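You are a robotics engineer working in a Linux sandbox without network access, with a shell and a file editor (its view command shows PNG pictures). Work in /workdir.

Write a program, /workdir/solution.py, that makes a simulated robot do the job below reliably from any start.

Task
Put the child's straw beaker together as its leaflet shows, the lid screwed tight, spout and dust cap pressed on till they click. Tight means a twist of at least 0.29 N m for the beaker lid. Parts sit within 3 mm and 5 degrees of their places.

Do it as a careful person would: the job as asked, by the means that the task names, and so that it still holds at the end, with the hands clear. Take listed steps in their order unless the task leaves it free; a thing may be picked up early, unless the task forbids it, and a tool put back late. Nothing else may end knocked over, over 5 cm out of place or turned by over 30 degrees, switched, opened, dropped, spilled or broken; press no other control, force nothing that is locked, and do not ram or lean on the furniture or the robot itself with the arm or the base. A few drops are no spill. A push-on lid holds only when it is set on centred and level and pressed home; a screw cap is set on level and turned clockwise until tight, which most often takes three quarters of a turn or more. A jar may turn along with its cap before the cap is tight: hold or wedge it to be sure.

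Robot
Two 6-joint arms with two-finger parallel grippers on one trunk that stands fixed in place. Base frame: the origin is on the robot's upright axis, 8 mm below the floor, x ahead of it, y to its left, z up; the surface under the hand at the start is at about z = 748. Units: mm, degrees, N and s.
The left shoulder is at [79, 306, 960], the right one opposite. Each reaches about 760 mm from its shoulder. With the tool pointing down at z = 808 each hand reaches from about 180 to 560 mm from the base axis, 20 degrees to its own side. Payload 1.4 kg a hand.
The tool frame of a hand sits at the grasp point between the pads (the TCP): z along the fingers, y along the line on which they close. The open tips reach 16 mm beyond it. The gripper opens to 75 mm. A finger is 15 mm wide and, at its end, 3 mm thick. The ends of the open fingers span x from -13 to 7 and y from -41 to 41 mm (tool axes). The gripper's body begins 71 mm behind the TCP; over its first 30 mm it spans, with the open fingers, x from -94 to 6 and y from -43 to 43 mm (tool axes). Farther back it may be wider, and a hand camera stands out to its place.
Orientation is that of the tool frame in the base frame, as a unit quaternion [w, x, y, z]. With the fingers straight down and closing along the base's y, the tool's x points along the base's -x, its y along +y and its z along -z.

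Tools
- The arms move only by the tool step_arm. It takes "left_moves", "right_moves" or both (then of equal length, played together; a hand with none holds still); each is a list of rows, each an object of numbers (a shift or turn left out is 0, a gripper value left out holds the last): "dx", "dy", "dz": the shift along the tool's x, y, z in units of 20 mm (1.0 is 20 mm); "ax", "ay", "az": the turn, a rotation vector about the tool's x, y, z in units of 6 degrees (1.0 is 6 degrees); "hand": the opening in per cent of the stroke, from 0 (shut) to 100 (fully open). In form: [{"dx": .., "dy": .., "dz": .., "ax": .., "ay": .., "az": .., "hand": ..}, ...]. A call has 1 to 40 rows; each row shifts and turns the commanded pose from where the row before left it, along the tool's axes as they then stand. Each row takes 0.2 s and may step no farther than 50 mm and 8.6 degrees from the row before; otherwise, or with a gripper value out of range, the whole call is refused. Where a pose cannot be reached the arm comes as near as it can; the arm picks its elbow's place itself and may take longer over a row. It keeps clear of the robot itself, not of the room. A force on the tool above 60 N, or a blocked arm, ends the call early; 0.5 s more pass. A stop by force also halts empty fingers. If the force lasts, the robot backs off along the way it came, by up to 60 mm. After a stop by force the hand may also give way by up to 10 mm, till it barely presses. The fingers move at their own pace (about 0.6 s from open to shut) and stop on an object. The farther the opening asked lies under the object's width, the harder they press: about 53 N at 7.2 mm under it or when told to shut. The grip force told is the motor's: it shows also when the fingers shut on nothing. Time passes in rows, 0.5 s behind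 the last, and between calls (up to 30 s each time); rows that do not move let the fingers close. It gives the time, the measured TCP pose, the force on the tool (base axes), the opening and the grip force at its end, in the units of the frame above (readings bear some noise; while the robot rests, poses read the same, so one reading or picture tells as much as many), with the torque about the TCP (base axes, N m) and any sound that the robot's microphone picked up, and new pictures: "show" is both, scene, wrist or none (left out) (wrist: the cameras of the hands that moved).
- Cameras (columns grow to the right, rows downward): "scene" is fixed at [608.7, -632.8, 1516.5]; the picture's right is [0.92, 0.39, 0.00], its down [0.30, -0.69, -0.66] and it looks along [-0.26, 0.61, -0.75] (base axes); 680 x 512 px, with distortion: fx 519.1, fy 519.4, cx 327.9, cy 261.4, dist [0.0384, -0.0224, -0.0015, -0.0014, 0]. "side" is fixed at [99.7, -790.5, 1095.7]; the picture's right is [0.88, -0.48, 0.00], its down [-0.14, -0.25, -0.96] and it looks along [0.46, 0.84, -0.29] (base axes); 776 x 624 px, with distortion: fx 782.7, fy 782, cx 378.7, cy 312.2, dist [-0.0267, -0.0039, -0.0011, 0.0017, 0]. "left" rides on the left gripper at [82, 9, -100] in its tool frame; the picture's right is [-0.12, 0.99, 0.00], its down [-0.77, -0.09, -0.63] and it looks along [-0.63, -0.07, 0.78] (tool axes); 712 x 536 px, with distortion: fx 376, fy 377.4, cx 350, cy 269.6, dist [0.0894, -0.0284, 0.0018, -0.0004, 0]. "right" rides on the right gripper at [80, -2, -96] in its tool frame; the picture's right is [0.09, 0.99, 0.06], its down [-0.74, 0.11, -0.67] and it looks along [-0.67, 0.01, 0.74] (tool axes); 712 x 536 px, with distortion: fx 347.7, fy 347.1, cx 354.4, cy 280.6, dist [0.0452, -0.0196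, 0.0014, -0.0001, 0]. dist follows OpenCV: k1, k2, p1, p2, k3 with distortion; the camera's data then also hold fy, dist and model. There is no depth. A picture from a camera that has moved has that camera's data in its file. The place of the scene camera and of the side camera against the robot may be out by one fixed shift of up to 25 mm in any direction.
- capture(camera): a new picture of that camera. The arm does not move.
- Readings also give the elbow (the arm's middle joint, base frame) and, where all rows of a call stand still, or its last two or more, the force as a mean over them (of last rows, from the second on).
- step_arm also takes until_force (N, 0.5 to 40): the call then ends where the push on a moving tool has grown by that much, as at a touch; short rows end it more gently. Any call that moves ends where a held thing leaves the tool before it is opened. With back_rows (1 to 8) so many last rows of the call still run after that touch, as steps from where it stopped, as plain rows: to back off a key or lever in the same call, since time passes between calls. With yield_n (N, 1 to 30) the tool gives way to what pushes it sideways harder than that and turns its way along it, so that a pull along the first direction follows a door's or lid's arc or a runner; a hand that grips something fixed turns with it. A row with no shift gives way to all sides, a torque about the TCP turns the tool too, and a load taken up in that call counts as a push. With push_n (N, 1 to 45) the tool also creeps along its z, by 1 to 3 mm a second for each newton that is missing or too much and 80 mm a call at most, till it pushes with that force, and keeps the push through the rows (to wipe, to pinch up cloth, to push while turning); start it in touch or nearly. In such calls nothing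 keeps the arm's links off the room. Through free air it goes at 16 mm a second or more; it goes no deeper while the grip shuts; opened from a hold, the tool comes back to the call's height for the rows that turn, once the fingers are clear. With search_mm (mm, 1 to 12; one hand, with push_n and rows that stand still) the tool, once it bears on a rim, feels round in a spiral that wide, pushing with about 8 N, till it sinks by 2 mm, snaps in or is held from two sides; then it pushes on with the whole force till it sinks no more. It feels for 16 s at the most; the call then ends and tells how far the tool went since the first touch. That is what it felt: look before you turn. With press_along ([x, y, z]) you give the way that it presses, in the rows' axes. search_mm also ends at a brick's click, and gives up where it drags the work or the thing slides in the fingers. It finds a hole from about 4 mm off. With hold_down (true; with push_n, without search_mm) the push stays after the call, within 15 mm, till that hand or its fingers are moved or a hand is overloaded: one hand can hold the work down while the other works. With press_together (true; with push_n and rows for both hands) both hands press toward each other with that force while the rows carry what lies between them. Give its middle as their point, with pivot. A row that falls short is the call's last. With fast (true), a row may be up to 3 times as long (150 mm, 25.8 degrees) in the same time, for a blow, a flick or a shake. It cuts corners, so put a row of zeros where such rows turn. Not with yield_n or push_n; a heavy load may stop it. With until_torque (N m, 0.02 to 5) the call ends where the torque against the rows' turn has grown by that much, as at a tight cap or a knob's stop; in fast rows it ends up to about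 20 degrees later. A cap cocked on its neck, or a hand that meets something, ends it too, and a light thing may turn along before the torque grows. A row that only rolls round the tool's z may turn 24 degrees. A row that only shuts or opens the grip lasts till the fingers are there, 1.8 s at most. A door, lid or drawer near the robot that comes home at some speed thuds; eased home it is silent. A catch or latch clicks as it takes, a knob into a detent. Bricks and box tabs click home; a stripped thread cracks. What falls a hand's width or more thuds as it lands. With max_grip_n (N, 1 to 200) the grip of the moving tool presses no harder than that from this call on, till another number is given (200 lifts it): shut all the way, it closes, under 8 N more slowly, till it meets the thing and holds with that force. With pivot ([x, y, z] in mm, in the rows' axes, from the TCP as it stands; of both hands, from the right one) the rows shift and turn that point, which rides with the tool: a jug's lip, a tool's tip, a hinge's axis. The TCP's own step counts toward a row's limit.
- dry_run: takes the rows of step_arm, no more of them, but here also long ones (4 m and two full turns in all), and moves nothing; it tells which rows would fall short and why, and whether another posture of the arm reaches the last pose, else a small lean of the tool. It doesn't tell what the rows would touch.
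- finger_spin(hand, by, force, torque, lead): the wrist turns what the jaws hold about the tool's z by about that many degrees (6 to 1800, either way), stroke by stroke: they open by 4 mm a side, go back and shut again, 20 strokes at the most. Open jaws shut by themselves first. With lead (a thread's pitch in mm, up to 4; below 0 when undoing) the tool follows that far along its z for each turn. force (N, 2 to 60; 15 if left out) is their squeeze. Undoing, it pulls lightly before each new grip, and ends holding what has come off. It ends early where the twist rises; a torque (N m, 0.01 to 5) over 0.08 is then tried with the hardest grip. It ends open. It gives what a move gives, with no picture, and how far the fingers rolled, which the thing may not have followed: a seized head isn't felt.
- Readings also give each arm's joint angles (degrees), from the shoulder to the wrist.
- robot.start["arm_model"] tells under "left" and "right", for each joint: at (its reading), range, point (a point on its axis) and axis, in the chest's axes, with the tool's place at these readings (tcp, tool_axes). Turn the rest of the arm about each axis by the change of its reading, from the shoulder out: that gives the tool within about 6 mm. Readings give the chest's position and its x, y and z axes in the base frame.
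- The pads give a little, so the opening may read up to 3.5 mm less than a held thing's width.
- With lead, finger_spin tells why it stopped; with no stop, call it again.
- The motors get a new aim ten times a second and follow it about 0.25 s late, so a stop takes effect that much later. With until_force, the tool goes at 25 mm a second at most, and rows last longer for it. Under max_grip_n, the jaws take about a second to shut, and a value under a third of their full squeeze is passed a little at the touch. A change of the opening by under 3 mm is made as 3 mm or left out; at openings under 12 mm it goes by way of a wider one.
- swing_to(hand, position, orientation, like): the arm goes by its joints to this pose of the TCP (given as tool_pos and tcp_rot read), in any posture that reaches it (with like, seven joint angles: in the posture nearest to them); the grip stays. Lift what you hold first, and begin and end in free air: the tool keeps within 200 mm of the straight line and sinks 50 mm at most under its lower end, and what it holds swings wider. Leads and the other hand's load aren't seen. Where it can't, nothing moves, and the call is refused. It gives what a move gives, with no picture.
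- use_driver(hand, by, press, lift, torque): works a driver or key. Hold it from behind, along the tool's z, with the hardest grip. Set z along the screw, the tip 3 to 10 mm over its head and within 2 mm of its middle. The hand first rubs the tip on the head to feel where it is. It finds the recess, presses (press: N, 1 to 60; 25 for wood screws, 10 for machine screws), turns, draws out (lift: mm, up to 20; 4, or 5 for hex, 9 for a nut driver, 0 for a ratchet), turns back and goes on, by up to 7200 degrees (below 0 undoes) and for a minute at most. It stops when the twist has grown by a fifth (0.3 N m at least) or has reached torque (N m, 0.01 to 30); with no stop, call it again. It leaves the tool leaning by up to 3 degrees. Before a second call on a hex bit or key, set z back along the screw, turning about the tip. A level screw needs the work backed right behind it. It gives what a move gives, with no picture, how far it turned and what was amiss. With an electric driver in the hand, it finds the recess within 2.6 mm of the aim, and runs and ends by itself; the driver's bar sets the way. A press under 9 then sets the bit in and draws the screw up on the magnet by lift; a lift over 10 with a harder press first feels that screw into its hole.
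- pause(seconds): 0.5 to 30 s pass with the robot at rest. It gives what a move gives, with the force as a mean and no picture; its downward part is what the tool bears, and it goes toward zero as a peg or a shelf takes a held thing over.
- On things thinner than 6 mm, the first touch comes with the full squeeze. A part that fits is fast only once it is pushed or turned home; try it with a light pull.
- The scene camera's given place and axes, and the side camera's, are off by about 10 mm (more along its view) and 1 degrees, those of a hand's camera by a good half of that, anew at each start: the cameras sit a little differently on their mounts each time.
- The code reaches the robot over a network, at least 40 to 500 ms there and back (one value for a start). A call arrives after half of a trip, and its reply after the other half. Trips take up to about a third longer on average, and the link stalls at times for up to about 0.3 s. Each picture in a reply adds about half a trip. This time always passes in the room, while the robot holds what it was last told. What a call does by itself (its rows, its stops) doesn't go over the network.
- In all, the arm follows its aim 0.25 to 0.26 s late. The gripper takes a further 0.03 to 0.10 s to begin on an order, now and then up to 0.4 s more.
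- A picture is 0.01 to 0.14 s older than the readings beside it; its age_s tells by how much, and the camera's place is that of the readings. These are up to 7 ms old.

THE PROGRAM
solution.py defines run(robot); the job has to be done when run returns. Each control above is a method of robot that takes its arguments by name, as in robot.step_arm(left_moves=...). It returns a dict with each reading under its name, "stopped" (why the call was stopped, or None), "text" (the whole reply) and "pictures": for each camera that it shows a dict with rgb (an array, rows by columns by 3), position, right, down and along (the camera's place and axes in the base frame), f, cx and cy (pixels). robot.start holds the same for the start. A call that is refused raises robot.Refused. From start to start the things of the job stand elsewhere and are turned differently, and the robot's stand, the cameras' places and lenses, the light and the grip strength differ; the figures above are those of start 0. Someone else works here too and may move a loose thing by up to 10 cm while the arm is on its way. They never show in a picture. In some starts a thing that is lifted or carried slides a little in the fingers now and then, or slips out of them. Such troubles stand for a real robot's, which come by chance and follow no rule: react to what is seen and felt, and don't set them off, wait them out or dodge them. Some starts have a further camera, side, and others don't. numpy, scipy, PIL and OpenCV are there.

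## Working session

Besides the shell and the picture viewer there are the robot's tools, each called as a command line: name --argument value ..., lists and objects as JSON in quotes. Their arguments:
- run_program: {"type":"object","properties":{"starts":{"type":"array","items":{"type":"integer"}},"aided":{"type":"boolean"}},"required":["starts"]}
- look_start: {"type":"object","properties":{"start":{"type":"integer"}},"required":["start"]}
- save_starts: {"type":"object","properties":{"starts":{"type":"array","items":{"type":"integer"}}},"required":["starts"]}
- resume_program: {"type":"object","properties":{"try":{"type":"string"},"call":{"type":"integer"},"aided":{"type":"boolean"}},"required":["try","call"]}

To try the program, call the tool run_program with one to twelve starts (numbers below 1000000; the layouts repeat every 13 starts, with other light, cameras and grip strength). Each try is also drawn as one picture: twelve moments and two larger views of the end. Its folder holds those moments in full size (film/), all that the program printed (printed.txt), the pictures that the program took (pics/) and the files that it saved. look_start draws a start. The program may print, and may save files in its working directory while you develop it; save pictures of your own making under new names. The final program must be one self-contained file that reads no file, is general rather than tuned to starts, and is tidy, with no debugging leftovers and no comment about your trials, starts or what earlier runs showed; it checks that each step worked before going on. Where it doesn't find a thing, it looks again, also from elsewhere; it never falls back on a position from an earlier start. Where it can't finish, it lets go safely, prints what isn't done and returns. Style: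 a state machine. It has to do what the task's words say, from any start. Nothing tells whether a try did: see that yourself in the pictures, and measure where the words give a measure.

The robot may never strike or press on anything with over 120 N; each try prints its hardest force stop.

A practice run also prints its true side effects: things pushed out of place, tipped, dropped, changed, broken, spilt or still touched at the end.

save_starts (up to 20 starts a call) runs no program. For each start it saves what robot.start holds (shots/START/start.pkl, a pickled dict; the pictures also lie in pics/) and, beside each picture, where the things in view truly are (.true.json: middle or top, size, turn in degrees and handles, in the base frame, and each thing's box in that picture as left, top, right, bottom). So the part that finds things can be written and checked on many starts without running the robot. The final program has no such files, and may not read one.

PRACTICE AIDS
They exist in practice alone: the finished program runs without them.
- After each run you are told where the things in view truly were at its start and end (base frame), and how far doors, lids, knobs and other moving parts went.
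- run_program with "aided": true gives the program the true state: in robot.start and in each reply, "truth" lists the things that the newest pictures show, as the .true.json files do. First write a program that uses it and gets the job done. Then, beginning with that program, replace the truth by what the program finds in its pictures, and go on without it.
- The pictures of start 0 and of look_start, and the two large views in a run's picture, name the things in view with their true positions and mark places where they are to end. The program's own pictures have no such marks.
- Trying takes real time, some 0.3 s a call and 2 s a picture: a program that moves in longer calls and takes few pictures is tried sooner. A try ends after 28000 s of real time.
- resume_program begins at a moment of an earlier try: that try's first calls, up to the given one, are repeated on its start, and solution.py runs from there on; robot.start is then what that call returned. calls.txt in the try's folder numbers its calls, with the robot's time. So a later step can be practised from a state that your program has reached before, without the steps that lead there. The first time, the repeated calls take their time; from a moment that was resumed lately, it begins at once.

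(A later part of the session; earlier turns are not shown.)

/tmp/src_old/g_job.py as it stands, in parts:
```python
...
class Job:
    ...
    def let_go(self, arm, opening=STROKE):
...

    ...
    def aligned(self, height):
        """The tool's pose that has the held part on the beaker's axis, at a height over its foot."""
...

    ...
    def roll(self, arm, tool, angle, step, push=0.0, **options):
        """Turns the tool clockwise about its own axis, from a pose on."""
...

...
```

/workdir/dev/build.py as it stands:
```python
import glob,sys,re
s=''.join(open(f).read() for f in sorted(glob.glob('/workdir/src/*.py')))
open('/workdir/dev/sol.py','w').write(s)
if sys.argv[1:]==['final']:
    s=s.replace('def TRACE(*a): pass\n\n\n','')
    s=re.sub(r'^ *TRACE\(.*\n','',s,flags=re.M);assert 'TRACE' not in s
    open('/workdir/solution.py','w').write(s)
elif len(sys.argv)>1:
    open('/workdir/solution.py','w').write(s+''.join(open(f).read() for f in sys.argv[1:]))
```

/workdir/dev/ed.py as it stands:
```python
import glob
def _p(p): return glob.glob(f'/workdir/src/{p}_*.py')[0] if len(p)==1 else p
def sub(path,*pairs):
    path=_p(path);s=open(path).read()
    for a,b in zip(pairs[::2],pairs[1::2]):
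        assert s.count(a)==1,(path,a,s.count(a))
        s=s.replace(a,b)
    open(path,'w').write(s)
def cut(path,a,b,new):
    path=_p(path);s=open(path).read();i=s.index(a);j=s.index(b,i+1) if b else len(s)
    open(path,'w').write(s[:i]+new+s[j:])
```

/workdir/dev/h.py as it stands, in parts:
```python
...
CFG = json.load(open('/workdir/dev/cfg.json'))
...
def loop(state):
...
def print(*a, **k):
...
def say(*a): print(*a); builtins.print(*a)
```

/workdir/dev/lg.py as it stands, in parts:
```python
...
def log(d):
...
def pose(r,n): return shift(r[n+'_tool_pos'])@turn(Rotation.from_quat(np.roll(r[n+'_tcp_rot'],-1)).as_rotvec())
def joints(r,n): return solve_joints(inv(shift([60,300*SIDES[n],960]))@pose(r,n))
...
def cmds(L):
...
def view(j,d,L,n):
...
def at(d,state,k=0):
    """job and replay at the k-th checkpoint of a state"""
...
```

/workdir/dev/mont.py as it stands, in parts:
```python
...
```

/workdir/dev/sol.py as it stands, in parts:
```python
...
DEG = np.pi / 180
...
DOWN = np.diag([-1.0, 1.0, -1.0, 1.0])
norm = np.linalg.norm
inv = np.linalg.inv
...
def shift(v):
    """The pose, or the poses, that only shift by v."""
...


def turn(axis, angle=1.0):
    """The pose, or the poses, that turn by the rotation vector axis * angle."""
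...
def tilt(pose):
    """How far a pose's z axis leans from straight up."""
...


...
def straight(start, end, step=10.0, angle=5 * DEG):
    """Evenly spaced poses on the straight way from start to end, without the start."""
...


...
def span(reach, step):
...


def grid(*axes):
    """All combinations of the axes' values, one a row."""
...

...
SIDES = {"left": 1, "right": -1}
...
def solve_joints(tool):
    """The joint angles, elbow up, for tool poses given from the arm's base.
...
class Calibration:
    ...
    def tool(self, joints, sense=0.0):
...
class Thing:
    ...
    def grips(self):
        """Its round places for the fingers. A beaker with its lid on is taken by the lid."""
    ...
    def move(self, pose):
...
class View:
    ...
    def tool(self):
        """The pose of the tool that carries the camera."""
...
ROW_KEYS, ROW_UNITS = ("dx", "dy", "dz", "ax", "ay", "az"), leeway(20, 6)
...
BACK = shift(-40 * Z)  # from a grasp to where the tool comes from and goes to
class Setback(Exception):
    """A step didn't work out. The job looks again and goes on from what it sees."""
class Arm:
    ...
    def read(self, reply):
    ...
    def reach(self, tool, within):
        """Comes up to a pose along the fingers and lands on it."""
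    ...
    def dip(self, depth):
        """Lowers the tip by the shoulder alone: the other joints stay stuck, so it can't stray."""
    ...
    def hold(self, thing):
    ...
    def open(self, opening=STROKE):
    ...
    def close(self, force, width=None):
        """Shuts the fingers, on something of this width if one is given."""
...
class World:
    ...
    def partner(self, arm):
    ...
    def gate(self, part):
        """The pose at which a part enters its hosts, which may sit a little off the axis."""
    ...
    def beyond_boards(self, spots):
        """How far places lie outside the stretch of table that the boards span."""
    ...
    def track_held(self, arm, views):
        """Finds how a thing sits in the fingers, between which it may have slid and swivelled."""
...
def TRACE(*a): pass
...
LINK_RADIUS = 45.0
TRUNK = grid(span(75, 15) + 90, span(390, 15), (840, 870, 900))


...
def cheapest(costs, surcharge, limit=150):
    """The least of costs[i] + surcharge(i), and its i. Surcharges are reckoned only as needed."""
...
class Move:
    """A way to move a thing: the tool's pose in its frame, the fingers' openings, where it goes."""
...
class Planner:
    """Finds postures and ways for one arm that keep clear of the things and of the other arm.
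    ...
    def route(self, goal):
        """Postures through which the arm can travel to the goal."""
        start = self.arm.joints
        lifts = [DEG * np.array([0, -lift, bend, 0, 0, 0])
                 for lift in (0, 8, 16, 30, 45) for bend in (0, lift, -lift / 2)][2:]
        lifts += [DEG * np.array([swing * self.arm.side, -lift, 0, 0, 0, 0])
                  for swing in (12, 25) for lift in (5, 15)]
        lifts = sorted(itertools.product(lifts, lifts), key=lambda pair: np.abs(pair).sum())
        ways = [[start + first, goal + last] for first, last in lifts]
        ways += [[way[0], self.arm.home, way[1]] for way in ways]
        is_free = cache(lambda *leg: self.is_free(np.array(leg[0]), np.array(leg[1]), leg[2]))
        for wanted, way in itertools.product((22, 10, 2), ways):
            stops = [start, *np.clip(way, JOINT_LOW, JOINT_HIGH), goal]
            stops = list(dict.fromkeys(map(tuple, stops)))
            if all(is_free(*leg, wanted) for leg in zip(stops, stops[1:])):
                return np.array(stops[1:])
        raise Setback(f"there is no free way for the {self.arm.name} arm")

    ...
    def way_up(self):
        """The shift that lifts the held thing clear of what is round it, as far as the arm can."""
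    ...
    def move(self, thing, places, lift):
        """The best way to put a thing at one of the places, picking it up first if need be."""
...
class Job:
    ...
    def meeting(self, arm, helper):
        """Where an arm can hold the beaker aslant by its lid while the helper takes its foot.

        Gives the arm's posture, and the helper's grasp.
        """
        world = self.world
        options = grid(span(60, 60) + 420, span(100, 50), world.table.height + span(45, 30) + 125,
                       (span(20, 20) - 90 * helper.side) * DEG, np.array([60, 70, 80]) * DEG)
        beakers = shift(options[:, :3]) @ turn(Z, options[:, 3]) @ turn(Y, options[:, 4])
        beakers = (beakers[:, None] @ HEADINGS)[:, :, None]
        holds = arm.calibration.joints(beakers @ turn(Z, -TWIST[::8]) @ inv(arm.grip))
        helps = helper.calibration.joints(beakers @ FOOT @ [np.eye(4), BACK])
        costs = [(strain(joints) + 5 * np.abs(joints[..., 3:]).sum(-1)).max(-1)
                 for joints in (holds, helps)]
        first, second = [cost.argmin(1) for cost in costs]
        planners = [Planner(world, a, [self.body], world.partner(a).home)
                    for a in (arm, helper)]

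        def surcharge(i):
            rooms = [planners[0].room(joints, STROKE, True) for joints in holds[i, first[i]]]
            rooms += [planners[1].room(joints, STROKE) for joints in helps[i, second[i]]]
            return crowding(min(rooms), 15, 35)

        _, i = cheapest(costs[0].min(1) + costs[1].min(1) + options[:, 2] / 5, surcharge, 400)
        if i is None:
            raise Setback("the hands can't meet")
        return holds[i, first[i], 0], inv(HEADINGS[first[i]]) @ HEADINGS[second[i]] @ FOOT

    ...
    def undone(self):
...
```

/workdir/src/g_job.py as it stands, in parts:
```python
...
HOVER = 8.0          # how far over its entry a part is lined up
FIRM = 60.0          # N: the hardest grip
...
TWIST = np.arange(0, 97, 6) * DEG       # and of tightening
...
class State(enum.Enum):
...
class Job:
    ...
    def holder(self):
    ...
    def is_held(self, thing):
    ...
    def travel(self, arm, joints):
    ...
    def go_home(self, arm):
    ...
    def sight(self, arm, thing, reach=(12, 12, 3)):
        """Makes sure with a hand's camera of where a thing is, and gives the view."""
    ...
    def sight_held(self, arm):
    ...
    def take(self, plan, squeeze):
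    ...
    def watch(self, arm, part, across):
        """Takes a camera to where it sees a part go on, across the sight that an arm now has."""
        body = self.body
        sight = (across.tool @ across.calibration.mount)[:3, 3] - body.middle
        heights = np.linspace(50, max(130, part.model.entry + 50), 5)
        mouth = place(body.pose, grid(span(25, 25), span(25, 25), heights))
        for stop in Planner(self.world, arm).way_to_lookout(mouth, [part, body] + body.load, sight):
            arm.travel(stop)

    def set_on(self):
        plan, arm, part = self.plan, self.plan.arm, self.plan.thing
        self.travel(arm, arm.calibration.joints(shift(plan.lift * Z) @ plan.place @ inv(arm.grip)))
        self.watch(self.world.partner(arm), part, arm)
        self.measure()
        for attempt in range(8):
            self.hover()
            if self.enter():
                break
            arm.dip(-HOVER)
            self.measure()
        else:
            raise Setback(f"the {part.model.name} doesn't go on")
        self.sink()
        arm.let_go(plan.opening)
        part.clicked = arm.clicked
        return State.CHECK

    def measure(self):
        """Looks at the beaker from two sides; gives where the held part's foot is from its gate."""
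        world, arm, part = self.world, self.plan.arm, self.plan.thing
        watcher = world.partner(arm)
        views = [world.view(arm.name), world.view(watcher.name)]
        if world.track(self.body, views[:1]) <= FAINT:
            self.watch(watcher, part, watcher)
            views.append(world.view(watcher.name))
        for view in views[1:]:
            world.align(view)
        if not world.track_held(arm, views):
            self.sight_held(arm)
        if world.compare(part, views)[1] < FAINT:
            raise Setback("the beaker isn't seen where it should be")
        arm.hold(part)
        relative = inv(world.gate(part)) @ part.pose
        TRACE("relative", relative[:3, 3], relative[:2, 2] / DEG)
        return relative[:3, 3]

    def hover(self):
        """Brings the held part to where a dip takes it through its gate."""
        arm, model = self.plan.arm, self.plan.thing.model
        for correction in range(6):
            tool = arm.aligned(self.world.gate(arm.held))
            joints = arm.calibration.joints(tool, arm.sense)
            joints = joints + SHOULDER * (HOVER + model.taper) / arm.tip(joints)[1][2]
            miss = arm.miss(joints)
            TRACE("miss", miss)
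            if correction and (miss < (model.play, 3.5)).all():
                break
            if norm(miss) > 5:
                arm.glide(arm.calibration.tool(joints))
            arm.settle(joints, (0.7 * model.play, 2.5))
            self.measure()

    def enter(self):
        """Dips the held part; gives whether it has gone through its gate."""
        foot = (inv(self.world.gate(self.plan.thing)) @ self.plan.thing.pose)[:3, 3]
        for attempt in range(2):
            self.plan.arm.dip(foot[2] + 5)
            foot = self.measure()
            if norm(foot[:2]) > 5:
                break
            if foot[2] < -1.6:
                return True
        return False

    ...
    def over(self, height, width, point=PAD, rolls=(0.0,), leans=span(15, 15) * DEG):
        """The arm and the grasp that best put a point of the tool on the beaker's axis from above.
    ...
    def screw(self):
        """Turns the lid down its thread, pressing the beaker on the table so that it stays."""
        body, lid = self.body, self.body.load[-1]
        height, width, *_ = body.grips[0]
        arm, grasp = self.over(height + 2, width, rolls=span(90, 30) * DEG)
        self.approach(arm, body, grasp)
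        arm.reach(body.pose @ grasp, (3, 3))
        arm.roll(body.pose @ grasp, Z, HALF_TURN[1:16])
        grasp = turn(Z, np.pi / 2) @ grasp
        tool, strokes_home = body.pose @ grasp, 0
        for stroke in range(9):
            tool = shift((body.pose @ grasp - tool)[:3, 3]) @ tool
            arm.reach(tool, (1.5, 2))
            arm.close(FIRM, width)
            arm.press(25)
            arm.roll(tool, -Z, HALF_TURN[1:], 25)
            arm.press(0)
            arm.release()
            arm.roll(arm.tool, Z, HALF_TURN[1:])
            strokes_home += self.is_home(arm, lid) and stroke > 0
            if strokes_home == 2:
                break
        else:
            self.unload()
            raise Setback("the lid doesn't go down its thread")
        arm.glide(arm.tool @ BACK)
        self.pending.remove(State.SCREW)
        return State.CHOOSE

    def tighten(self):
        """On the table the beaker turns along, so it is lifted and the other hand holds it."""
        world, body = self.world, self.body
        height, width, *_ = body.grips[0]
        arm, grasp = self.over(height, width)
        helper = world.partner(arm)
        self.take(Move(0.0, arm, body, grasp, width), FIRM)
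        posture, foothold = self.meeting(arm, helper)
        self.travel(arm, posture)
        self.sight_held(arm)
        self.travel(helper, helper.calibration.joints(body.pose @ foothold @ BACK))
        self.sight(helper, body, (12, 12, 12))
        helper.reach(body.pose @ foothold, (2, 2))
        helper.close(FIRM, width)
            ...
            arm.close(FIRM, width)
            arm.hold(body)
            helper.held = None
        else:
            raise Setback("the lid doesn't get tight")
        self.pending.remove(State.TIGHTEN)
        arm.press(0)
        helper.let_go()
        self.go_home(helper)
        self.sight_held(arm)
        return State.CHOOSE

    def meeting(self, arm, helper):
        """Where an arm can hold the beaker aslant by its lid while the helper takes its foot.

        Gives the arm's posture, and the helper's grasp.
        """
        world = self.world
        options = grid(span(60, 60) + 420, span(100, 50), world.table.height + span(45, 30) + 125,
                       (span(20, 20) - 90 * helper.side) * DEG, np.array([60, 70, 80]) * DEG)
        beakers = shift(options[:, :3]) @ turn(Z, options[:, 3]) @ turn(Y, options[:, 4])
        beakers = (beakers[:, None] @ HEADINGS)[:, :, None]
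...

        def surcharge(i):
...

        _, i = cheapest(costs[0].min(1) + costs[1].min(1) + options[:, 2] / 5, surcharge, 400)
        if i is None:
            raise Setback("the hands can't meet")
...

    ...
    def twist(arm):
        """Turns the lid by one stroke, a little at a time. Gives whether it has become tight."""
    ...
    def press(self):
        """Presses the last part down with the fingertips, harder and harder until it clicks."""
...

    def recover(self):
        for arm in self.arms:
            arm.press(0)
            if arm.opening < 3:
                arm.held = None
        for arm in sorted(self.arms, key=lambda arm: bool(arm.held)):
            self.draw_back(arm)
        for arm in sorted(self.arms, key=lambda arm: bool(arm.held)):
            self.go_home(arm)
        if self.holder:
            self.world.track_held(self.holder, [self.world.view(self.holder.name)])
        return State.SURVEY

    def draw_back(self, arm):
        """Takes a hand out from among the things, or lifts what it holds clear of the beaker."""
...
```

```bash
cd /workdir && sed -n '/ TIGHTEN$/,/SETBACK 408/p' runs/045_start44/trace.txt | cut -c1-150; echo; sed -n '/ TIGHTEN$/,/SETBACK 466/p' runs/045_start46/trace.txt | cut -c1-170; cd runs/045_start44; python3 ../../dev/mont.py /tmp/m.png 5 360 400 $(ls t3[5-7]?_tbod0.jpg | tail -5)
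```

```text
== 329 t=812 cpu=152 TIGHTEN
     333 track beaker body 0.70 [-0.3  1.2 -0.2  0.5  0.1  0.3]
    337 grasp [ 0.9 -0.2  0.8  0.2  0.3  0.1]
    338 width 60.5 62.71
     340 track beaker body 0.67 [ 0.8  0.2  0.1 -0.1 -0.1 -0.9]
     343 track beaker body 0.62 [ 0.4  0.  -0.4  0.2  0.2  0.2]
     345 track beaker body 0.61 [ 0.8  2.6 -0.7 -0.  -0.7 -0.4]
    348 width 59.8 62.71
    364 twists [0.0, -0.01, 0.03, 0.06, 0.04, 0.04, 0.07, 0.02, 0.02, 0.01, 0.06, 0.01, -0.03, 0.05, 0.1, 0.05, 0.26]
    369 width 0.0 62.71
SETBACK 369 TIGHTEN (4): the left fingers stopped at 0.0 mm, not 63
== 369 t=914 cpu=160 RECOVER
     379 track beaker body 0.74 [ 0.5  0.5 -5.1 -1.4 -2.2  0.7]
== 379 t=942 cpu=162 SURVEY
    found spout 0.74 (array([ 592.1, -406.9,  763.8]), 89)
    found dust cap 0.63 (array([ 460.2, -358.2,  750.9]), 0)
    found straw 0.7 (array([ 627.6, -311.7,  750.7]), 0)
== 408 t=994 cpu=167 CHOOSE
SETBACK 408 CHOOSE (4): the beaker body can't be put down as it is held

== 350 t=768 cpu=156 TIGHTEN
     354 track beaker body 0.72 [-0.6  1.5 -0.5 -0.   0.  -0.2]
    358 grasp [ 1.3 -0.  -0.   0.1 -0.1 -0.1]
    359 width 56.2 58.36
     361 track beaker body 0.68 [ 0.4 -0.4  0.2  0.2 -0.1  0. ]
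     364 track beaker body 0.62 [ 0.2 -0.   0.1 -0.   0.3  0.2]
     367 track beaker body 0.57 [ 1.8  1.   0.4 -3.   1.9  0.2]
    370 width 55.5 58.36
    386 twists [0.0, 0.04, 0.0, -0.03, 0.05, 0.0, 0.02, 0.04, 0.01, 0.01, 0.02, -0.0, -0.01, -0.02, -0.0, 0.03, 0.13]
    391 width 57.5 58.36
    396 twists [0.0, 0.14, 0.27, 0.38, 0.56, 0.8]
     403 track beaker body 0.64 [ 1.9 -0.4 -0.6  2.1  0.5 -0.2]
== 403 t=882 cpu=167 CHOOSE
== 403 t=882 cpu=167 PUT_DOWN
   ! 404 {'heard': 'thud, thud', 'stopped in row 17 (left hand)': 'the held thing left the tool; the commanded pose is now the measured one'}
SETBACK 404 PUT_DOWN (4): the left arm stopped: stopped in row 17 (left hand): the held thing left the tool; the commanded pose is now the measured one
== 404 t=889 cpu=168 RECOVER
== 412 t=905 cpu=168 SURVEY
    found beaker body 0.35 (array([407.2, -26.8, 822.8]), 22)
    found spout 0.76 (array([ 494.4, -128.5,  764. ]), 89)
    found dust cap 0.64 (array([ 487.4, -247.7,  752.5]), 0)
    found straw 0.77 (array([ 560.6, -185.7,  752.6]), 0)
SETBACK 466 SURVEY (4): the beaker isn't found
```

View /tmp/m.png

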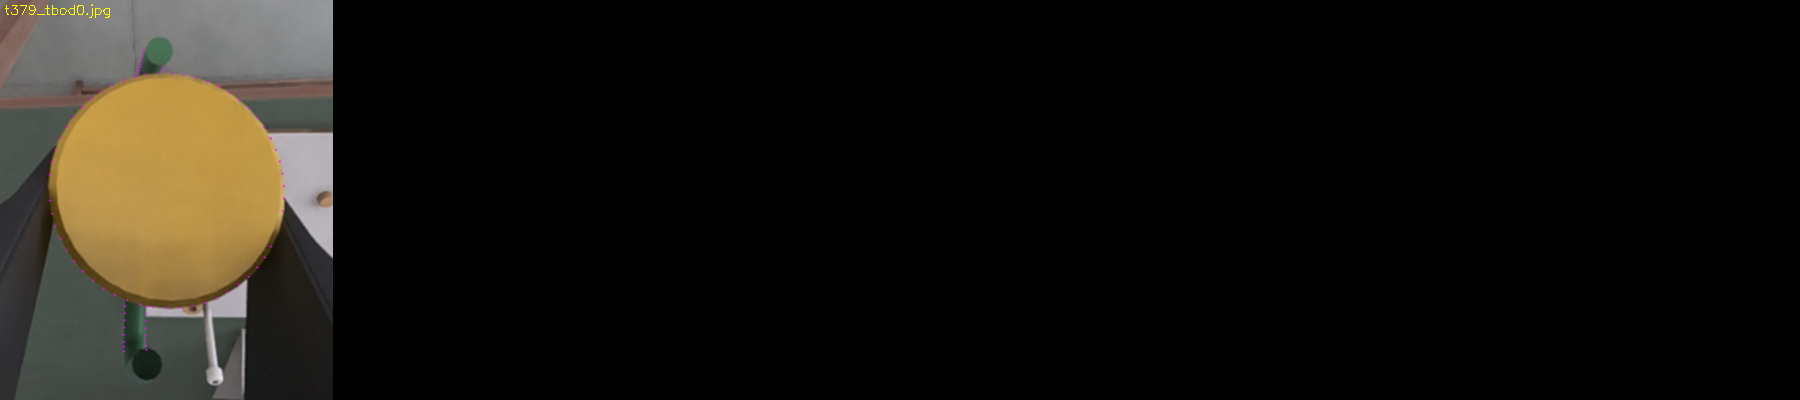

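```bash
cd /workdir && cat > dev/x.py <<'E'
from lg import *
import re
for d in sorted(glob.glob('/workdir/runs/0[34]*')):
    if not os.path.exists(d+'/trace.txt'): continue
    T=open(d+'/trace.txt').read();d=d.split('/')[-1]
    for m in re.finditer(r'SETBACK (\d+) (\w+) \((\d)\): the (\w+) arm stopped: stopped in row (\d+).*held thing left',T):
        n=int(m[1]);L=log(d);a=m[4];rows=L[n][1][a+'_moves'];k=int(m[5]);p=max(i for i in L if i<n and a+'_moves' in L[i][1])
        sp=[round(20*norm([r.get(x,0) for x in('dx','dy','dz')])) for r in rows]
        print(d,n,m[2],m[3],f'row {k}/{len(rows)}','steps',sp[max(0,k-5):k],'from',L[p][2][a+'_tool_pos'],'at',L[n][2][a+'_tool_pos'],'tilt',round(tilt(pose(L[n][2],a)@DOWN)/DEG),L[n][2].get('heard'))
E
cd dev; python3 x.py; ls ../runs/045_start46/film
```

```text
034_start26 309 SET_ON 4 row 6/20 steps [20, 30, 40, 47, 25] from [521.5, -398.5, 911.9] at [522.6, -255.9, 970.7] tilt 19 thud
034_start32 172 SET_ON 2 row 7/15 steps [21, 28, 32, 34, 33] from [414.7, 138.5, 801.5] at [402.0, 26.3, 903.6] tilt 9 None
035_start35 408 TIGHTEN 4 row 4/6 steps [9, 2, 0, 0] from [353.2, 121.0, 909.1] at [355.2, 122.0, 909.8] tilt 70 None
045_start25 295 TIGHTEN 4 row 5/7 steps [17, 29, 15, 0, 0] from [402.3, -51.9, 856.2] at [411.8, -45.1, 914.4] tilt 8 None
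045_start25 490 SET_ON 6 row 14/23 steps [25, 25, 48, 45, 41] from [457.6, -484.1, 811.5] at [469.1, -158.7, 1000.6] tilt 23 thud
045_start46 120 SET_ON 1 row 5/7 steps [20, 29, 14, 0, 0] from [444.3, 453.9, 834.3] at [457.5, 459.4, 890.8] tilt 7 None
045_start46 404 PUT_DOWN 4 row 17/27 steps [5, 6, 7, 8, 9] from [356.8, 51.9, 884.1] at [394.3, 11.6, 915.7] tilt 25 thud, thud
045_start48 387 TIGHTEN 4 row 12/13 steps [4, 4, 0, 0, 0] from [301.8, 123.4, 846.8] at [303.6, 123.1, 889.3] tilt 1 None
00_0s.png
01_38s.png
02_79s.png
03_143s.png
04_232s.png
05_322s.png
06_443s.png
07_624s.png
08_861s.png
09_987s.png
10_1096s.png
11_1211s.png
```

View /workdir/runs/045_start46/film.png

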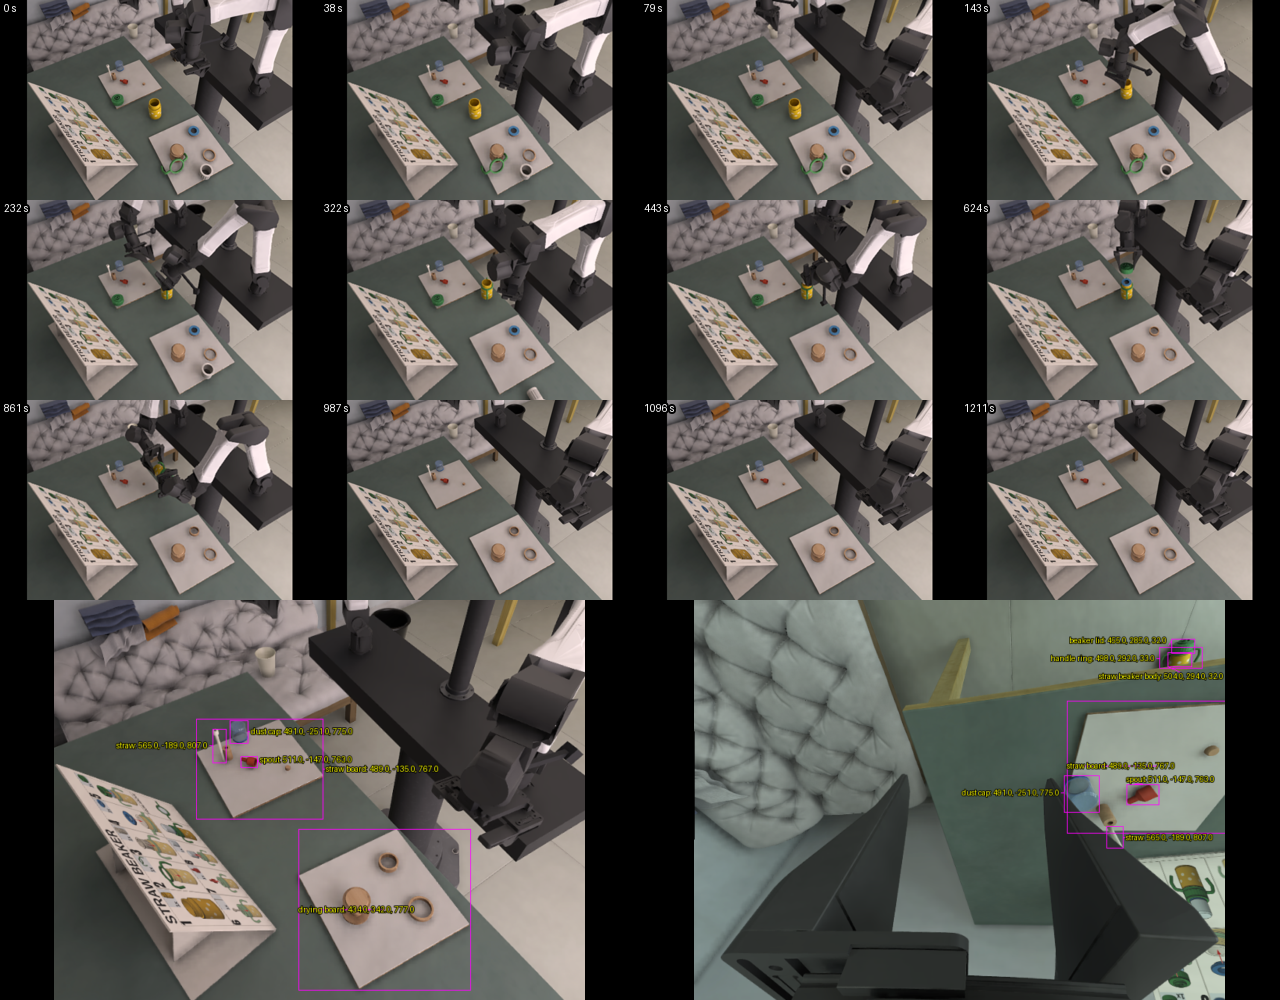

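```bash
cd /workdir && f(){ sed -n "/== $2 /,/CHECK/p" runs/045_start$1/trace.txt | grep relative | tr -d '[]' | awk '$5<3.5{printf "%s(%s,%s,%s|%s,%s) ",$1,$3,$4,$5,$6,$7}'; echo; sed -n "/== $2 /,/CHOOSE/p" runs/045_start$1/trace.txt | grep seated; }; f 24 467; f 24 111; f 41 110; f 44 80; sed -n '/ TIGHTEN$/,/SETBACK 408/p' runs/035_start35/trace.txt | cut -c1-100 | head -14; cd runs/045_start24; F=$(ls t*_ccap0.jpg | tail -4 | head -1); G=$(ls t*_ccap0.jpg | tail -2 | head -1); python3 ../../dev/mont.py /tmp/m.png 4 450 600 $F ${F/cap0/cap1} $G ${G/cap0/cap1}
```

```text
534(-1.2,2.3,0.2|-0.2,0.1) 537(-1.2,2.5,0.9|-0.2,0.1) 576(-0.6,0.5,-0.2|-0.5,0.2) 579(-0.2,0.3,-1.4|-0.4,0.3) 606(-1.3,1.2,0.4|-0.2,0.3) 609(-1.2,1.4,0.6|-0.3,0.3) 621(0.2,0.8,-0.3|-0.2,0.4) 624(0.6,0.3,-0.|-0.4,0.8) 640(-1.,1.6,0.6|-0.2,0.5) 643(-0.6,1.2,0.1|0.1,0.3) 682(-0.6,0.8,-0.4|-0.3,0.6) 685(0.1,0.1,-0.2|-0.7,1.4) 757(-0.7,0.4,-0.3|0.,0.4) 760(0.3,-0.3,-3.6|0.3,1.4) 
    766 seated [ 0.3 -1.1  0.9] [-0.2 -0.5]
159(-0.9,0.8,-1.5|1.2,-1.) 162(-0.3,0.4,0.5|0.5,-0.2) 199(-0.9,0.7,-0.4|-0.1,0.1) 202(-0.5,0.6,-5.3|0.5,-0.6) 
    209 seated [-0.7  0.2 -0.2] [0.8 1.4]
143(2.5,-2.1,2.1|-1.5,1.9) 146(2.6,-2.2,2.1|-2.7,2.8) 162(0.6,0.2,-0.2|-0.3,0.2) 165(1.1,-0.1,-0.2|-0.3,0.3) 183(-0.3,0.1,-0.3|0.1,-0.3) 186(-0.1,-0.1,-0.4|0.,-0.1) 199(0.6,-0.8,2.4|-0.5,0.5) 202(0.9,-1.1,2.3|-0.7,0.8) 212(-0.3,0.5,0.3|-0.,-0.2) 215(-1.5,1.3,-2.9|0.7,-0.9) 
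    222 seated [-0.6  0.5  0.2] [0.3 0.3]
112(-0.8,-0.1,0.1|0.2,-0.1) 115(-0.8,-0.3,-0.2|0.2,-0.) 125(-0.6,-0.3,-0.|-0.1,0.6) 128(-0.1,-0.2,-0.4|-0.,0.5) 139(-0.1,-0.,-2.5|0.4,0.1) 
    146 seated [0.  0.2 1.6] [-0.3  0.3]
== 374 t=882 cpu=147 TIGHTEN
     378 track beaker body 0.76 [ 0.4  0.1 -0.  -0.1 -0.1 -0.1]
    382 grasp [ 1.6 -0.6 -0.2 -0.   0.1  0.2]
    383 width 61.6 62.51
     385 track beaker body 0.39 [ 2.5 -0.4 -8.  -1.3 -1.5  0.7]
     385 track beaker body 0.67 [-1.1  2.6 -8.4  3.3  2.   0.3]
     389 track beaker body 0.63 [ 0.8  0.2 -0.4  0.2 -0.7  0.1]
     391 track beaker body 0.59 [ 3.5  0.3 -4.2 -0.2  0.2 -1.3]
    397 width 59.8 62.51
   ! 408 {'stopped in row 4 (left hand)': 'the held thing left the tool; the commanded pose is now t
SETBACK 408 TIGHTEN (4): the left arm stopped: stopped in row 4 (left hand): the held thing left the
== 455 t=1069 cpu=175 TIGHTEN
     459 track beaker body 0.75 [ 0.6  0.6  0.1 -0.1  0.  -0.1]
    462 grasp [ 1.  -0.3  0.8  0.2  0.2 -0.2]
```

View /tmp/m.png

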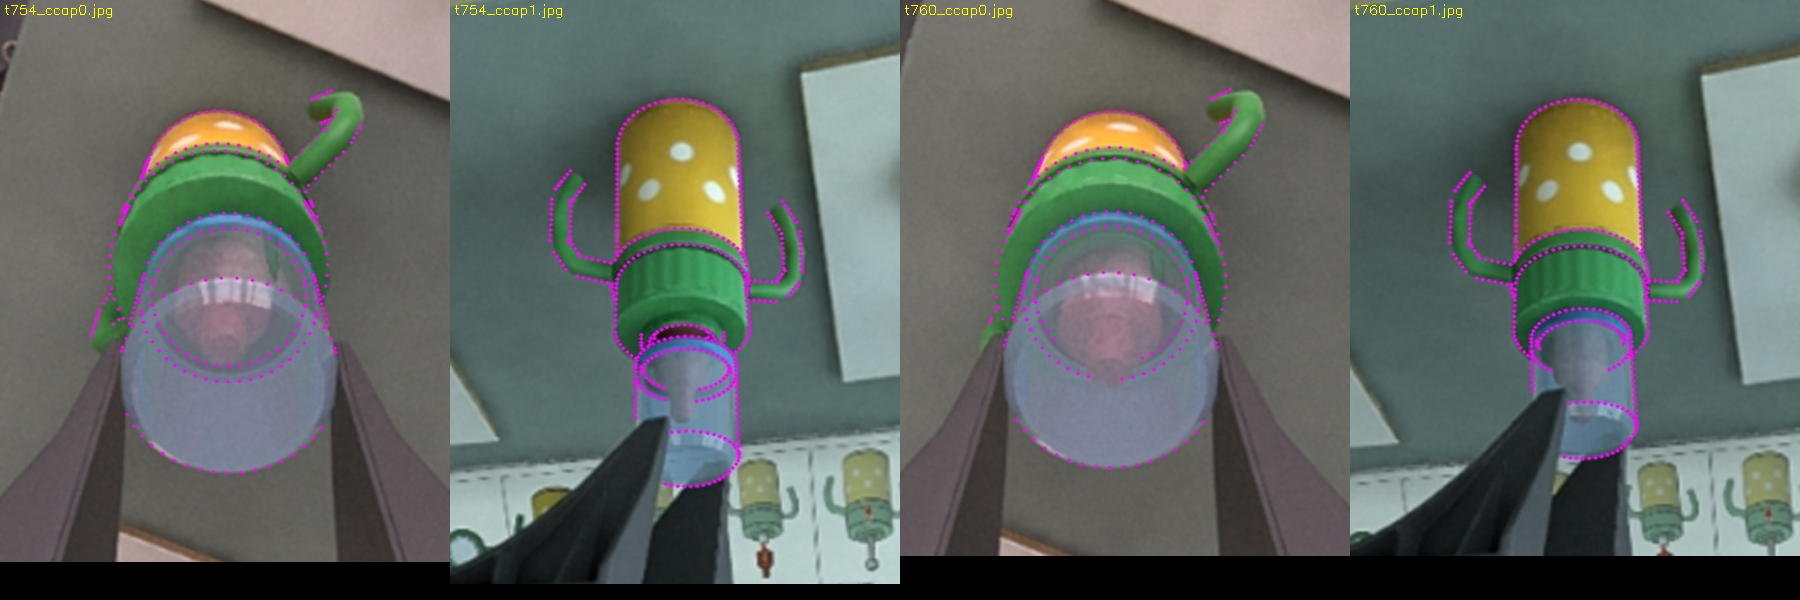

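```bash
cd /workdir && cat > dev/x.py <<'E'
from lg import *
for d,n in (('045_start48',223),('035_start35',228)):
    L=log(d);k,kw,r=L[n];a='left' if 'left_moves' in kw else 'right';b={'left':'right','right':'left'}[a]
    print({k:v for k,v in r.items() if 'reach' in k});p=max(i for i in L if i<n and a+'_moves' in L[i][1])
    C=cmds(L);P=C[n-1][a];root=inv(shift([60,300*SIDES[a],960]))
    print(' from',joints(L[p][2],a)/DEG,'at',joints(r,a)/DEG,r[a+'_tool_pos'],'other',joints(r,b)/DEG,r[b+'_tool_pos'],len(kw[a+'_moves']))
    for i,row in enumerate(kw[a+'_moves']):
        v=np.array([row.get(x,0) for x in ROW_KEYS])*ROW_UNITS;P=P@shift(v[:3])@turn(v[3:])
        if i%3==0: print('  ',i+1,(solve_joints(root@P)/DEG).round(),P[:3,3].round())
E
cd dev; python3 x.py
```

```text
{'right hand out of reach, approached as far as the arm can': "row 3 (row 3: the arm would meet the robot's body; short by 25.0 mm and 6.0 degrees)"}
 from [101.15 -25.63 102.83  70.5  -61.8   23.46] at [101.18 -19.22 102.87  70.41 -61.88  23.09] [155.8, -70.2, 1127.6] other [-36.41  30.89  90.76  70.12  -0.03   2.11] [305.2, 121.1, 882.8] 10
   1 [102. -23. 102.  71. -63.  24.] [ 157.  -82. 1142.]
   4 [102.  -6. 101.  72. -62.  24.] [ 147.  -36. 1088.]
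   7 [102.   0. 101.  72. -62.  24.] [ 144.  -23. 1064.]
   10 [102.  -0. 102.  71. -62.  24.] [ 146.  -26. 1063.]
{'right hand out of reach, approached as far as the arm can': "row 3 (row 3: the arm would meet the robot's body; short by 43.0 mm and 8.0 degrees)"}
 from [100.36 -25.72  88.7   66.56 -18.29  29.73] at [100.35 -17.94  89.02  66.52 -18.3   29.72] [40.0, -15.2, 1145.3] other [-35.73  29.7   92.59  69.97  -0.49   0.79] [299.8, 126.5, 883.7] 10
   1 [101. -23.  89.  66. -18.  30.] [  43.  -32. 1169.]
   4 [100.  -3.  89.  67. -18.  30.] [  32.   21. 1067.]
   7 [100.   5.  89.  67. -18.  30.] [  30.   32. 1026.]
   10 [100.   4.  89.  66. -18.  30.] [  31.   35. 1033.]
```

```bash
cd /workdir && python3 - <<'E'
import sys;sys.path.insert(0,'dev')
from ed import *
sub('f','''TRUNK = grid(span(75, 15) + 90, span(390, 15), (840, 870, 900))
''','''TRUNK = np.vstack([grid(span(75, 15) + 90, span(390, 15), (840, 870, 900)),  # the arms' shelf
                   grid(span(60, 20), span(60, 20), span(300, 20) + 1200)])  # and the mast on it
''')
sub('g','if strokes_home == 2:','if strokes_home == 3:',
'''        self.measure()
        for attempt in range(8):
            self.hover()
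            if self.enter():
                break
            arm.dip(-HOVER)
''','''        self.measure()
        aside = np.zeros(3)
        for attempt in range(8):
            self.hover(aside)
            if self.enter():
                break
            aside[:2] -= 0.6 * self.foot[:2].clip(-1.5, 1.5)
            arm.dip(-HOVER)
''','''        """Looks at the beaker from two sides; gives where the held part's foot is from its gate."""
''','''        """Looks at the held part and the beaker from two sides."""
''','''        relative = inv(world.gate(part)) @ part.pose
        TRACE("relative", relative[:3, 3], relative[:2, 2] / DEG)
        return relative[:3, 3]

    def hover(self):
        """Brings the held part to where a dip takes it through its gate."""
''','''        TRACE("relative", self.foot, (inv(world.gate(part)) @ part.pose)[:2, 2] / DEG)

    @property
    def foot(self):
        """Where the held part's foot is, from its gate."""
        return (inv(self.world.gate(self.plan.thing)) @ self.plan.thing.pose)[:3, 3]

    def hover(self, aside):
        """Brings the held part to where a dip takes it through its gate.

        It aims aside by so much as makes up for the dips that have missed.
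        """
''','arm.aligned(self.world.gate(arm.held))','arm.aligned(self.world.gate(arm.held) @ shift(aside))',
'''        foot = (inv(self.world.gate(self.plan.thing)) @ self.plan.thing.pose)[:3, 3]
        for attempt in range(2):
            self.plan.arm.dip(foot[2] + 5)
            foot = self.measure()
            if norm(foot[:2]) > 5:
                break
            if foot[2] < -1.6:
''','''        for attempt in range(2):
            self.plan.arm.dip(self.foot[2] + 5)
            self.measure()
            if norm(self.foot[:2]) > 5:
                break
            if self.foot[2] < -1.6:
''','''        _, i = cheapest(costs[0].min(1) + costs[1].min(1) + options[:, 2] / 5, surcharge, 400)
''','''        middles = (beakers[:, 0, 0] @ shift(60 * Z))[:, :3, 3]
        risks = middles[:, 2] / 4 + np.maximum(world.beyond_boards(middles), -130) / 4
        _, i = cheapest(costs[0].min(1) + costs[1].min(1) + risks, surcharge, 800)
''','''        Gives the arm's posture, and the helper's grasp.
''','''        A place low over the table and far from its edge is preferred. Gives the arm's posture, and
        the helper's grasp.
''','grid(span(60, 60) + 420, span(100, 50)','grid(span(80, 40) + 440, span(100, 50)',
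'''        for arm in sorted(self.arms, key=lambda arm: bool(arm.held)):
            self.draw_back(arm)
        for arm in sorted(self.arms, key=lambda arm: bool(arm.held)):
            self.go_home(arm)
        if self.holder:
            self.world.track_held(self.holder, [self.world.view(self.holder.name)])
        return State.SURVEY
''','''        arms = sorted(self.arms, key=lambda arm: bool(arm.held))
        for arm in arms:
            self.draw_back(arm)
        for arm in arms:
            if arm.held is not self.body:
                self.go_home(arm)
            if arm.held:
                self.world.track_held(arm, [self.world.view(arm.name)])
        return State.CHOOSE if self.is_held(self.body) else State.SURVEY
''','''    def recover(self):
''','''    def recover(self):
        """Clears the view for a new survey; a beaker that is held is stood down first."""
''')
cut('g','''        world, body = self.world, self.body
        height, width, *_ = body.grips[0]
        arm, grasp = self.over(height, width)
''','        self.go_home(helper)','''        body = self.body
        height, width, *_ = body.grips[0]
        arm, grasp = self.over(height, width)
        helper = self.world.partner(arm)
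        self.take(Move(0.0, arm, body, grasp, width), FIRM)
        if (arm.grip @ grasp)[2, 3] > 6:
            raise Setback("the lid is held too lightly to be tightened")
        posture, foothold = self.meeting(arm, helper)
        self.travel(arm, posture)
        self.sight_held(arm)
        self.travel(helper, helper.calibration.joints(body.pose @ foothold @ BACK))
        for stroke in range(6):
            self.sight(helper, body, (12, 12, 12))
            helper.reach(body.pose @ foothold, (2, 2))
            helper.close(FIRM, width)
            is_tight = self.twist(arm)
            arm.press(0)
            helper.let_go()
            if is_tight:
                break
            arm.roll(arm.tool, body.pose[:3, 2], TWIST[1:])
        else:
            raise Setback("the lid doesn't get tight")
        self.pending.remove(State.TIGHTEN)
''')
sub('g','"the lid is held too lightly to be tightened"','"the beaker has slid too far out of the fingers"')
E
python3 dev/build.py; sed -n '/def put_down/,/# SET_ON/p' src/g_job.py; cat > dev/x.py <<'E'
from lg import *
import time
for s in (24,25,39,40,41,42,43,44,45,46,47,48):
    d=f'045_start{s}';j,R=at(d,'TIGHTEN',0);W=j.world;b=j.body
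    h,w,*_=b.grips[0];arm,g=j.over(h,w);hp=W.partner(arm);hp.joints=hp.home;hp.opening=75
    arm.joints=arm.calibration.joints(b.pose@g);arm.sense=0*arm.sense;arm.opening=w;arm.hold(b)
    up=Planner(W,arm).way_up();arm.joints=arm.calibration.joints(shift(up)@arm.tool);p0=b.middle;b.move(arm.tool@arm.grip)
    t=time.time();q,f=j.meeting(arm,hp);t=time.time()-t;P=arm.calibration.tool(q)@arm.grip@shift(60*Z)
    stops=Planner(W,arm).route(q);zs=[(arm.calibration.tool(k)@arm.grip@shift(60*Z))[2,3]-W.table.height for k in [arm.joints,*stops]]
    print(s,arm.name[0],p0[:2].round(),W.beyond_boards(p0[None]).round(),'->',P[:2,3].round(),W.beyond_boards(P[None,:3,3]).round(),'z',np.round(zs),round(tilt(P)/DEG),(q/DEG).round(),(hp.calibration.joints(P@shift(-60*Z)@f)/DEG).round(),round(t,1))
E
cd dev; python3 x.py
```

```text
    def put_down(self):
        plan, arm = self.plan, self.plan.arm
        tool = plan.place @ inv(arm.grip)
        self.go_home(self.world.partner(arm))
        self.travel(arm, arm.calibration.joints(shift(plan.lift * Z) @ tool))
        if self.world.track_held(arm, [self.world.view(arm.name)]):
            tool = arm.aligned(plan.place)
        arm.glide(shift(-2 * Z) @ tool, step=3)
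        arm.let_go(plan.opening)
        plan.thing.move(shift(-self.world.altitude(plan.thing) * Z) @ plan.thing.pose)
        self.sight(arm, plan.thing)
        return State.CHOOSE

    # SET_ON and CHECK -----------------------------------------------------------------------------
24 r [380. -39.] [-28.] -> [480.  44.] [-123.] z [ 85. 141. 160.] 70 [ 21.  35.  96.   1.  61. -49.] [-10.  28. 117. -15. -64.  52.] 3.2
25 r [399. -51.] [-35.] -> [ 461. -153.] [-106.] z [ 84. 142. 131.] 70 [ -4.  22. 124.  -3.  64. -41.] [-31.  52.  82.  -5. -65.  53.] 2.1
39 r [389. -45.] [-32.] -> [520.  41.] [-129.] z [ 85. 141. 150.] 80 [ 18.  40. 100. -25.  71. -49.] [-13.  29. 111.  -8. -47.  66.] 2.6
40 l [352.  21.] [-31.] -> [480. -41.] [-139.] z [ 86. 159. 120.] 80 [-15.  55.  92. -23. -71. -43.] [ 13.  30. 114.  -2.  55. -63.] 3.1
41 r [394. -59.] [-28.] -> [ 501. -153.] [-146.] z [ 86. 217. 161.] 70 [ -5.  21. 115.   3.  66. -47.] [-29.  50.  83. -16. -60.  49.] 2.4
42 r [379. -39.] [-33.] -> [ 461. -153.] [-122.] z [ 86. 143. 131.] 70 [ -4.  22. 124.  -1.  67. -46.] [-32.  51.  84.  -5. -61.  51.] 1.6
43 r [ 420. -110.] [-28.] -> [ 501. -153.] [-117.] z [ 86. 218. 161.] 70 [ -3.  23. 112.   4.  63. -41.] [-30.  51.  82. -15. -57.  52.] 1.5
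44 l [426.  18.] [-33.] -> [520. 156.] [-136.] z [ 86. 150. 131.] 70 [  7.  57.  66.  62. -55. -66.] [ 31.  56.  73.  -6.  52. -32.] 1.2
45 r [358. -11.] [-33.] -> [440.  41.] [-113.] z [ 86. 160. 120.] 80 [ 21.  36. 125. -47.  66. -50.] [-14.  24. 125.  -7. -54.  60.] 3.1
46 l [359.  46.] [-39.] -> [460. 106.] [-141.] z [ 86. 140. 150.] 80 [  2.  33. 124. -36. -70. -47.] [ 29.  36.  99.  -5.  53. -71.] 3.1
47 l [367.  36.] [-32.] -> [480. -41.] [-118.] z [ 85. 141. 120.] 80 [-17.  55.  89. -24. -71. -56.] [ 13.  26. 115.  -3.  53. -64.] 2.4
48 l [301. 116.] [-31.] -> [440.   6.] [-138.] z [101. 160. 161.] 70 [-11.  40.  97.  15. -67. -39.] [ 19.  23. 127. -28.  59. -48.] 3.0
```

```bash
cd /workdir && python3 - <<'E'
import sys;sys.path.insert(0,'dev')
from ed import *
sub('f','''        is_free = cache(lambda''','''        if self.arm.held:
            tools = straight(*self.calibration.tool(np.array([start, goal])), 150, 25 * DEG)
            ways.insert(1, self.calibration.joints(tools)[:-1])
        is_free = cache(lambda''','''"""Postures through which the arm can travel to the goal."""''','''"""Postures through which the arm can travel to the goal, keeping what it carries low."""''')
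sub('g','''        risks = middles[:, 2] / 4 + np.maximum(world.beyond_boards(middles), -130) / 4
''','''        risks = (middles[:, 2] / 3 + np.maximum(world.beyond_boards(middles), -100) / 4
                 + norm(middles - self.body.middle, axis=1) / 12)
''','A place low over the table and far from its edge is preferred. Gives the arm\'s posture, and\n        the helper\'s grasp.','A place nearby, low over the table and far from its edge is preferred. Gives the arm\'s\n        posture, and the helper\'s grasp.',
'span(100, 50), world.table.height + span(45, 30) + 125,','span(120, 40), world.table.height + span(45, 22) + 115,')
E
python3 dev/build.py; cd dev; python3 x.py
```

```text
24 r [380. -39.] [-28.] -> [440. -16.] [-86.] z [ 85.  93. 104. 118. 135.] 70 [ 15.  31. 109.   3.  65. -45.] [-18.  33. 114. -12. -64.  42.] 6.7
25 r [399. -51.] [-35.] -> [480.  21.] [-107.] z [ 84. 159. 124.] 80 [ 17.  41. 111. -32.  70. -49.] [-15.  30. 113.  -5. -55.  61.] 6.0
39 r [389. -45.] [-32.] -> [480.  21.] [-109.] z [ 85. 159. 124.] 80 [ 18.  36. 117. -37.  71. -65.] [-18.  27. 123. -21. -43.  62.] 8.6
40 l [352.  21.] [-31.] -> [400.  56.] [-80.] z [ 86. 141. 135.] 70 [ -5.  39. 109.  21. -69. -43.] [ 26.  30. 123. -25.  59. -33.] 8.5
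41 r [394. -59.] [-28.] -> [440. -16.] [-69.] z [ 86.  93. 105. 119. 135.] 70 [ 14.  27. 113.   1.  67. -49.] [-17.  34. 111.  -6. -66.  42.] 7.8
42 r [379. -39.] [-33.] -> [440.  21.] [-91.] z [ 86.  89.  95. 104. 114. 124.] 80 [ 18.  37. 125. -41.  71. -67.] [-18.  23. 125. -11. -50.  56.] 5.7
43 r [ 420. -110.] [-28.] -> [520. -19.] [-97.] z [ 86.  89.  95. 104. 114. 124.] 80 [ 12.  43. 100. -14.  74. -63.] [-19.  39.  96.   2. -49.  55.] 5.0
44 l [426.  18.] [-33.] -> [480. 136.] [-95.] z [ 86. 173. 113.] 70 [  5.  49.  87.  47. -56. -69.] [ 32.  49.  91. -18.  51. -31.] 7.1
45 r [358. -11.] [-33.] -> [440.  21.] [-114.] z [ 86. 160. 124.] 80 [ 18.  35. 123. -40.  69. -39.] [-17.  24. 124.  -9. -52.  56.] 5.0
46 l [359.  46.] [-39.] -> [440. -21.] [-110.] z [ 86. 158. 124.] 80 [-15.  46. 104. -26. -73. -43.] [ 17.  23. 123.  -8.  52. -62.] 5.6
47 l [367.  36.] [-32.] -> [440.  16.] [-96.] z [ 85.  93. 105. 119. 135.] 70 [-12.  42.  97.  12. -67. -42.] [ 19.  29. 115. -11.  63. -45.] 6.5
48 l [301. 116.] [-31.] -> [400.  56.] [-117.] z [101. 160. 135.] 70 [ -5.  38. 109.  21. -69. -37.] [ 26.  29. 123. -25.  60. -37.] 6.3
```

```bash
cd /workdir && cat > dev/e1.py <<'E'
CFG['states']=5
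loop(State.TIGHTEN)
say(JOB.holder and JOB.holder.held.model.name)
loop(State.LEAVE)
say(JOB.undone())
E
echo '{"from":"/workdir/runs/045_start44/ck329_TIGHTEN.pk","exp":"/workdir/dev/e1.py"}' > dev/cfg.json; python3 dev/build.py dev/h.py
```

```text
(no output)
```

resume_program --try "045_start44" --call 329

```text
start 44: the program ran to its end; ended at 1050 s after 91 calls; force stops 0; side effects: none; picture: runs/046_start44/film.png
truly, at the start (base frame, mm): straw beaker body middle [507.0, 28.0, 793.0], turned 53.0 degrees; handle ring middle [611.0, 293.0, 767.0], turned -7.0 degrees; fruit strainer middle [398.0, 316.0, 776.0], turned -15.0 degrees; sealing ring middle [475.0, 143.0, 763.0], turned -30.0 degrees; straw middle [627.0, -317.0, 810.0], turned 20.0 degrees; beaker lid middle [443.0, -158.0, 766.0], turned 115.0 degrees; spout middle [585.0, -391.0, 762.0], turned 15.0 degrees; dust cap middle [458.0, -364.0, 775.0], turned 61.0 degrees; straw board middle [549.0, -277.0, 766.0], turned -85.0 degrees; drying board middle [528.0, 215.0, 777.0], turned -81.0 degrees
truly, at the end (base frame, mm): straw beaker body middle [436.0, -49.0, 793.0], turned 129.0 degrees; handle ring middle [436.0, -49.0, 799.0], turned -92.0 degrees; fruit strainer middle [436.0, -48.0, 819.0], turned -54.0 degrees; sealing ring middle [436.0, -48.0, 845.0], turned -62.0 degrees; straw middle [523.0, -276.0, 756.0], turned 78.0 degrees; beaker lid middle [436.0, -49.0, 846.0], turned -155.0 degrees; spout middle [585.0, -391.0, 762.0], turned 15.0 degrees; dust cap middle [458.0, -364.0, 775.0], turned 61.0 degrees; straw board middle [549.0, -277.0, 766.0], turned -85.0 degrees; drying board middle [528.0, 215.0, 777.0], turned -81.0 degrees
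END 404 cpu=20 ["the straw isn't fitted"]
straw
END 420 cpu=21 ["the straw isn't fitted"]
["the straw isn't fitted", "the spout isn't fitted", "the dust cap isn't fitted"]
```

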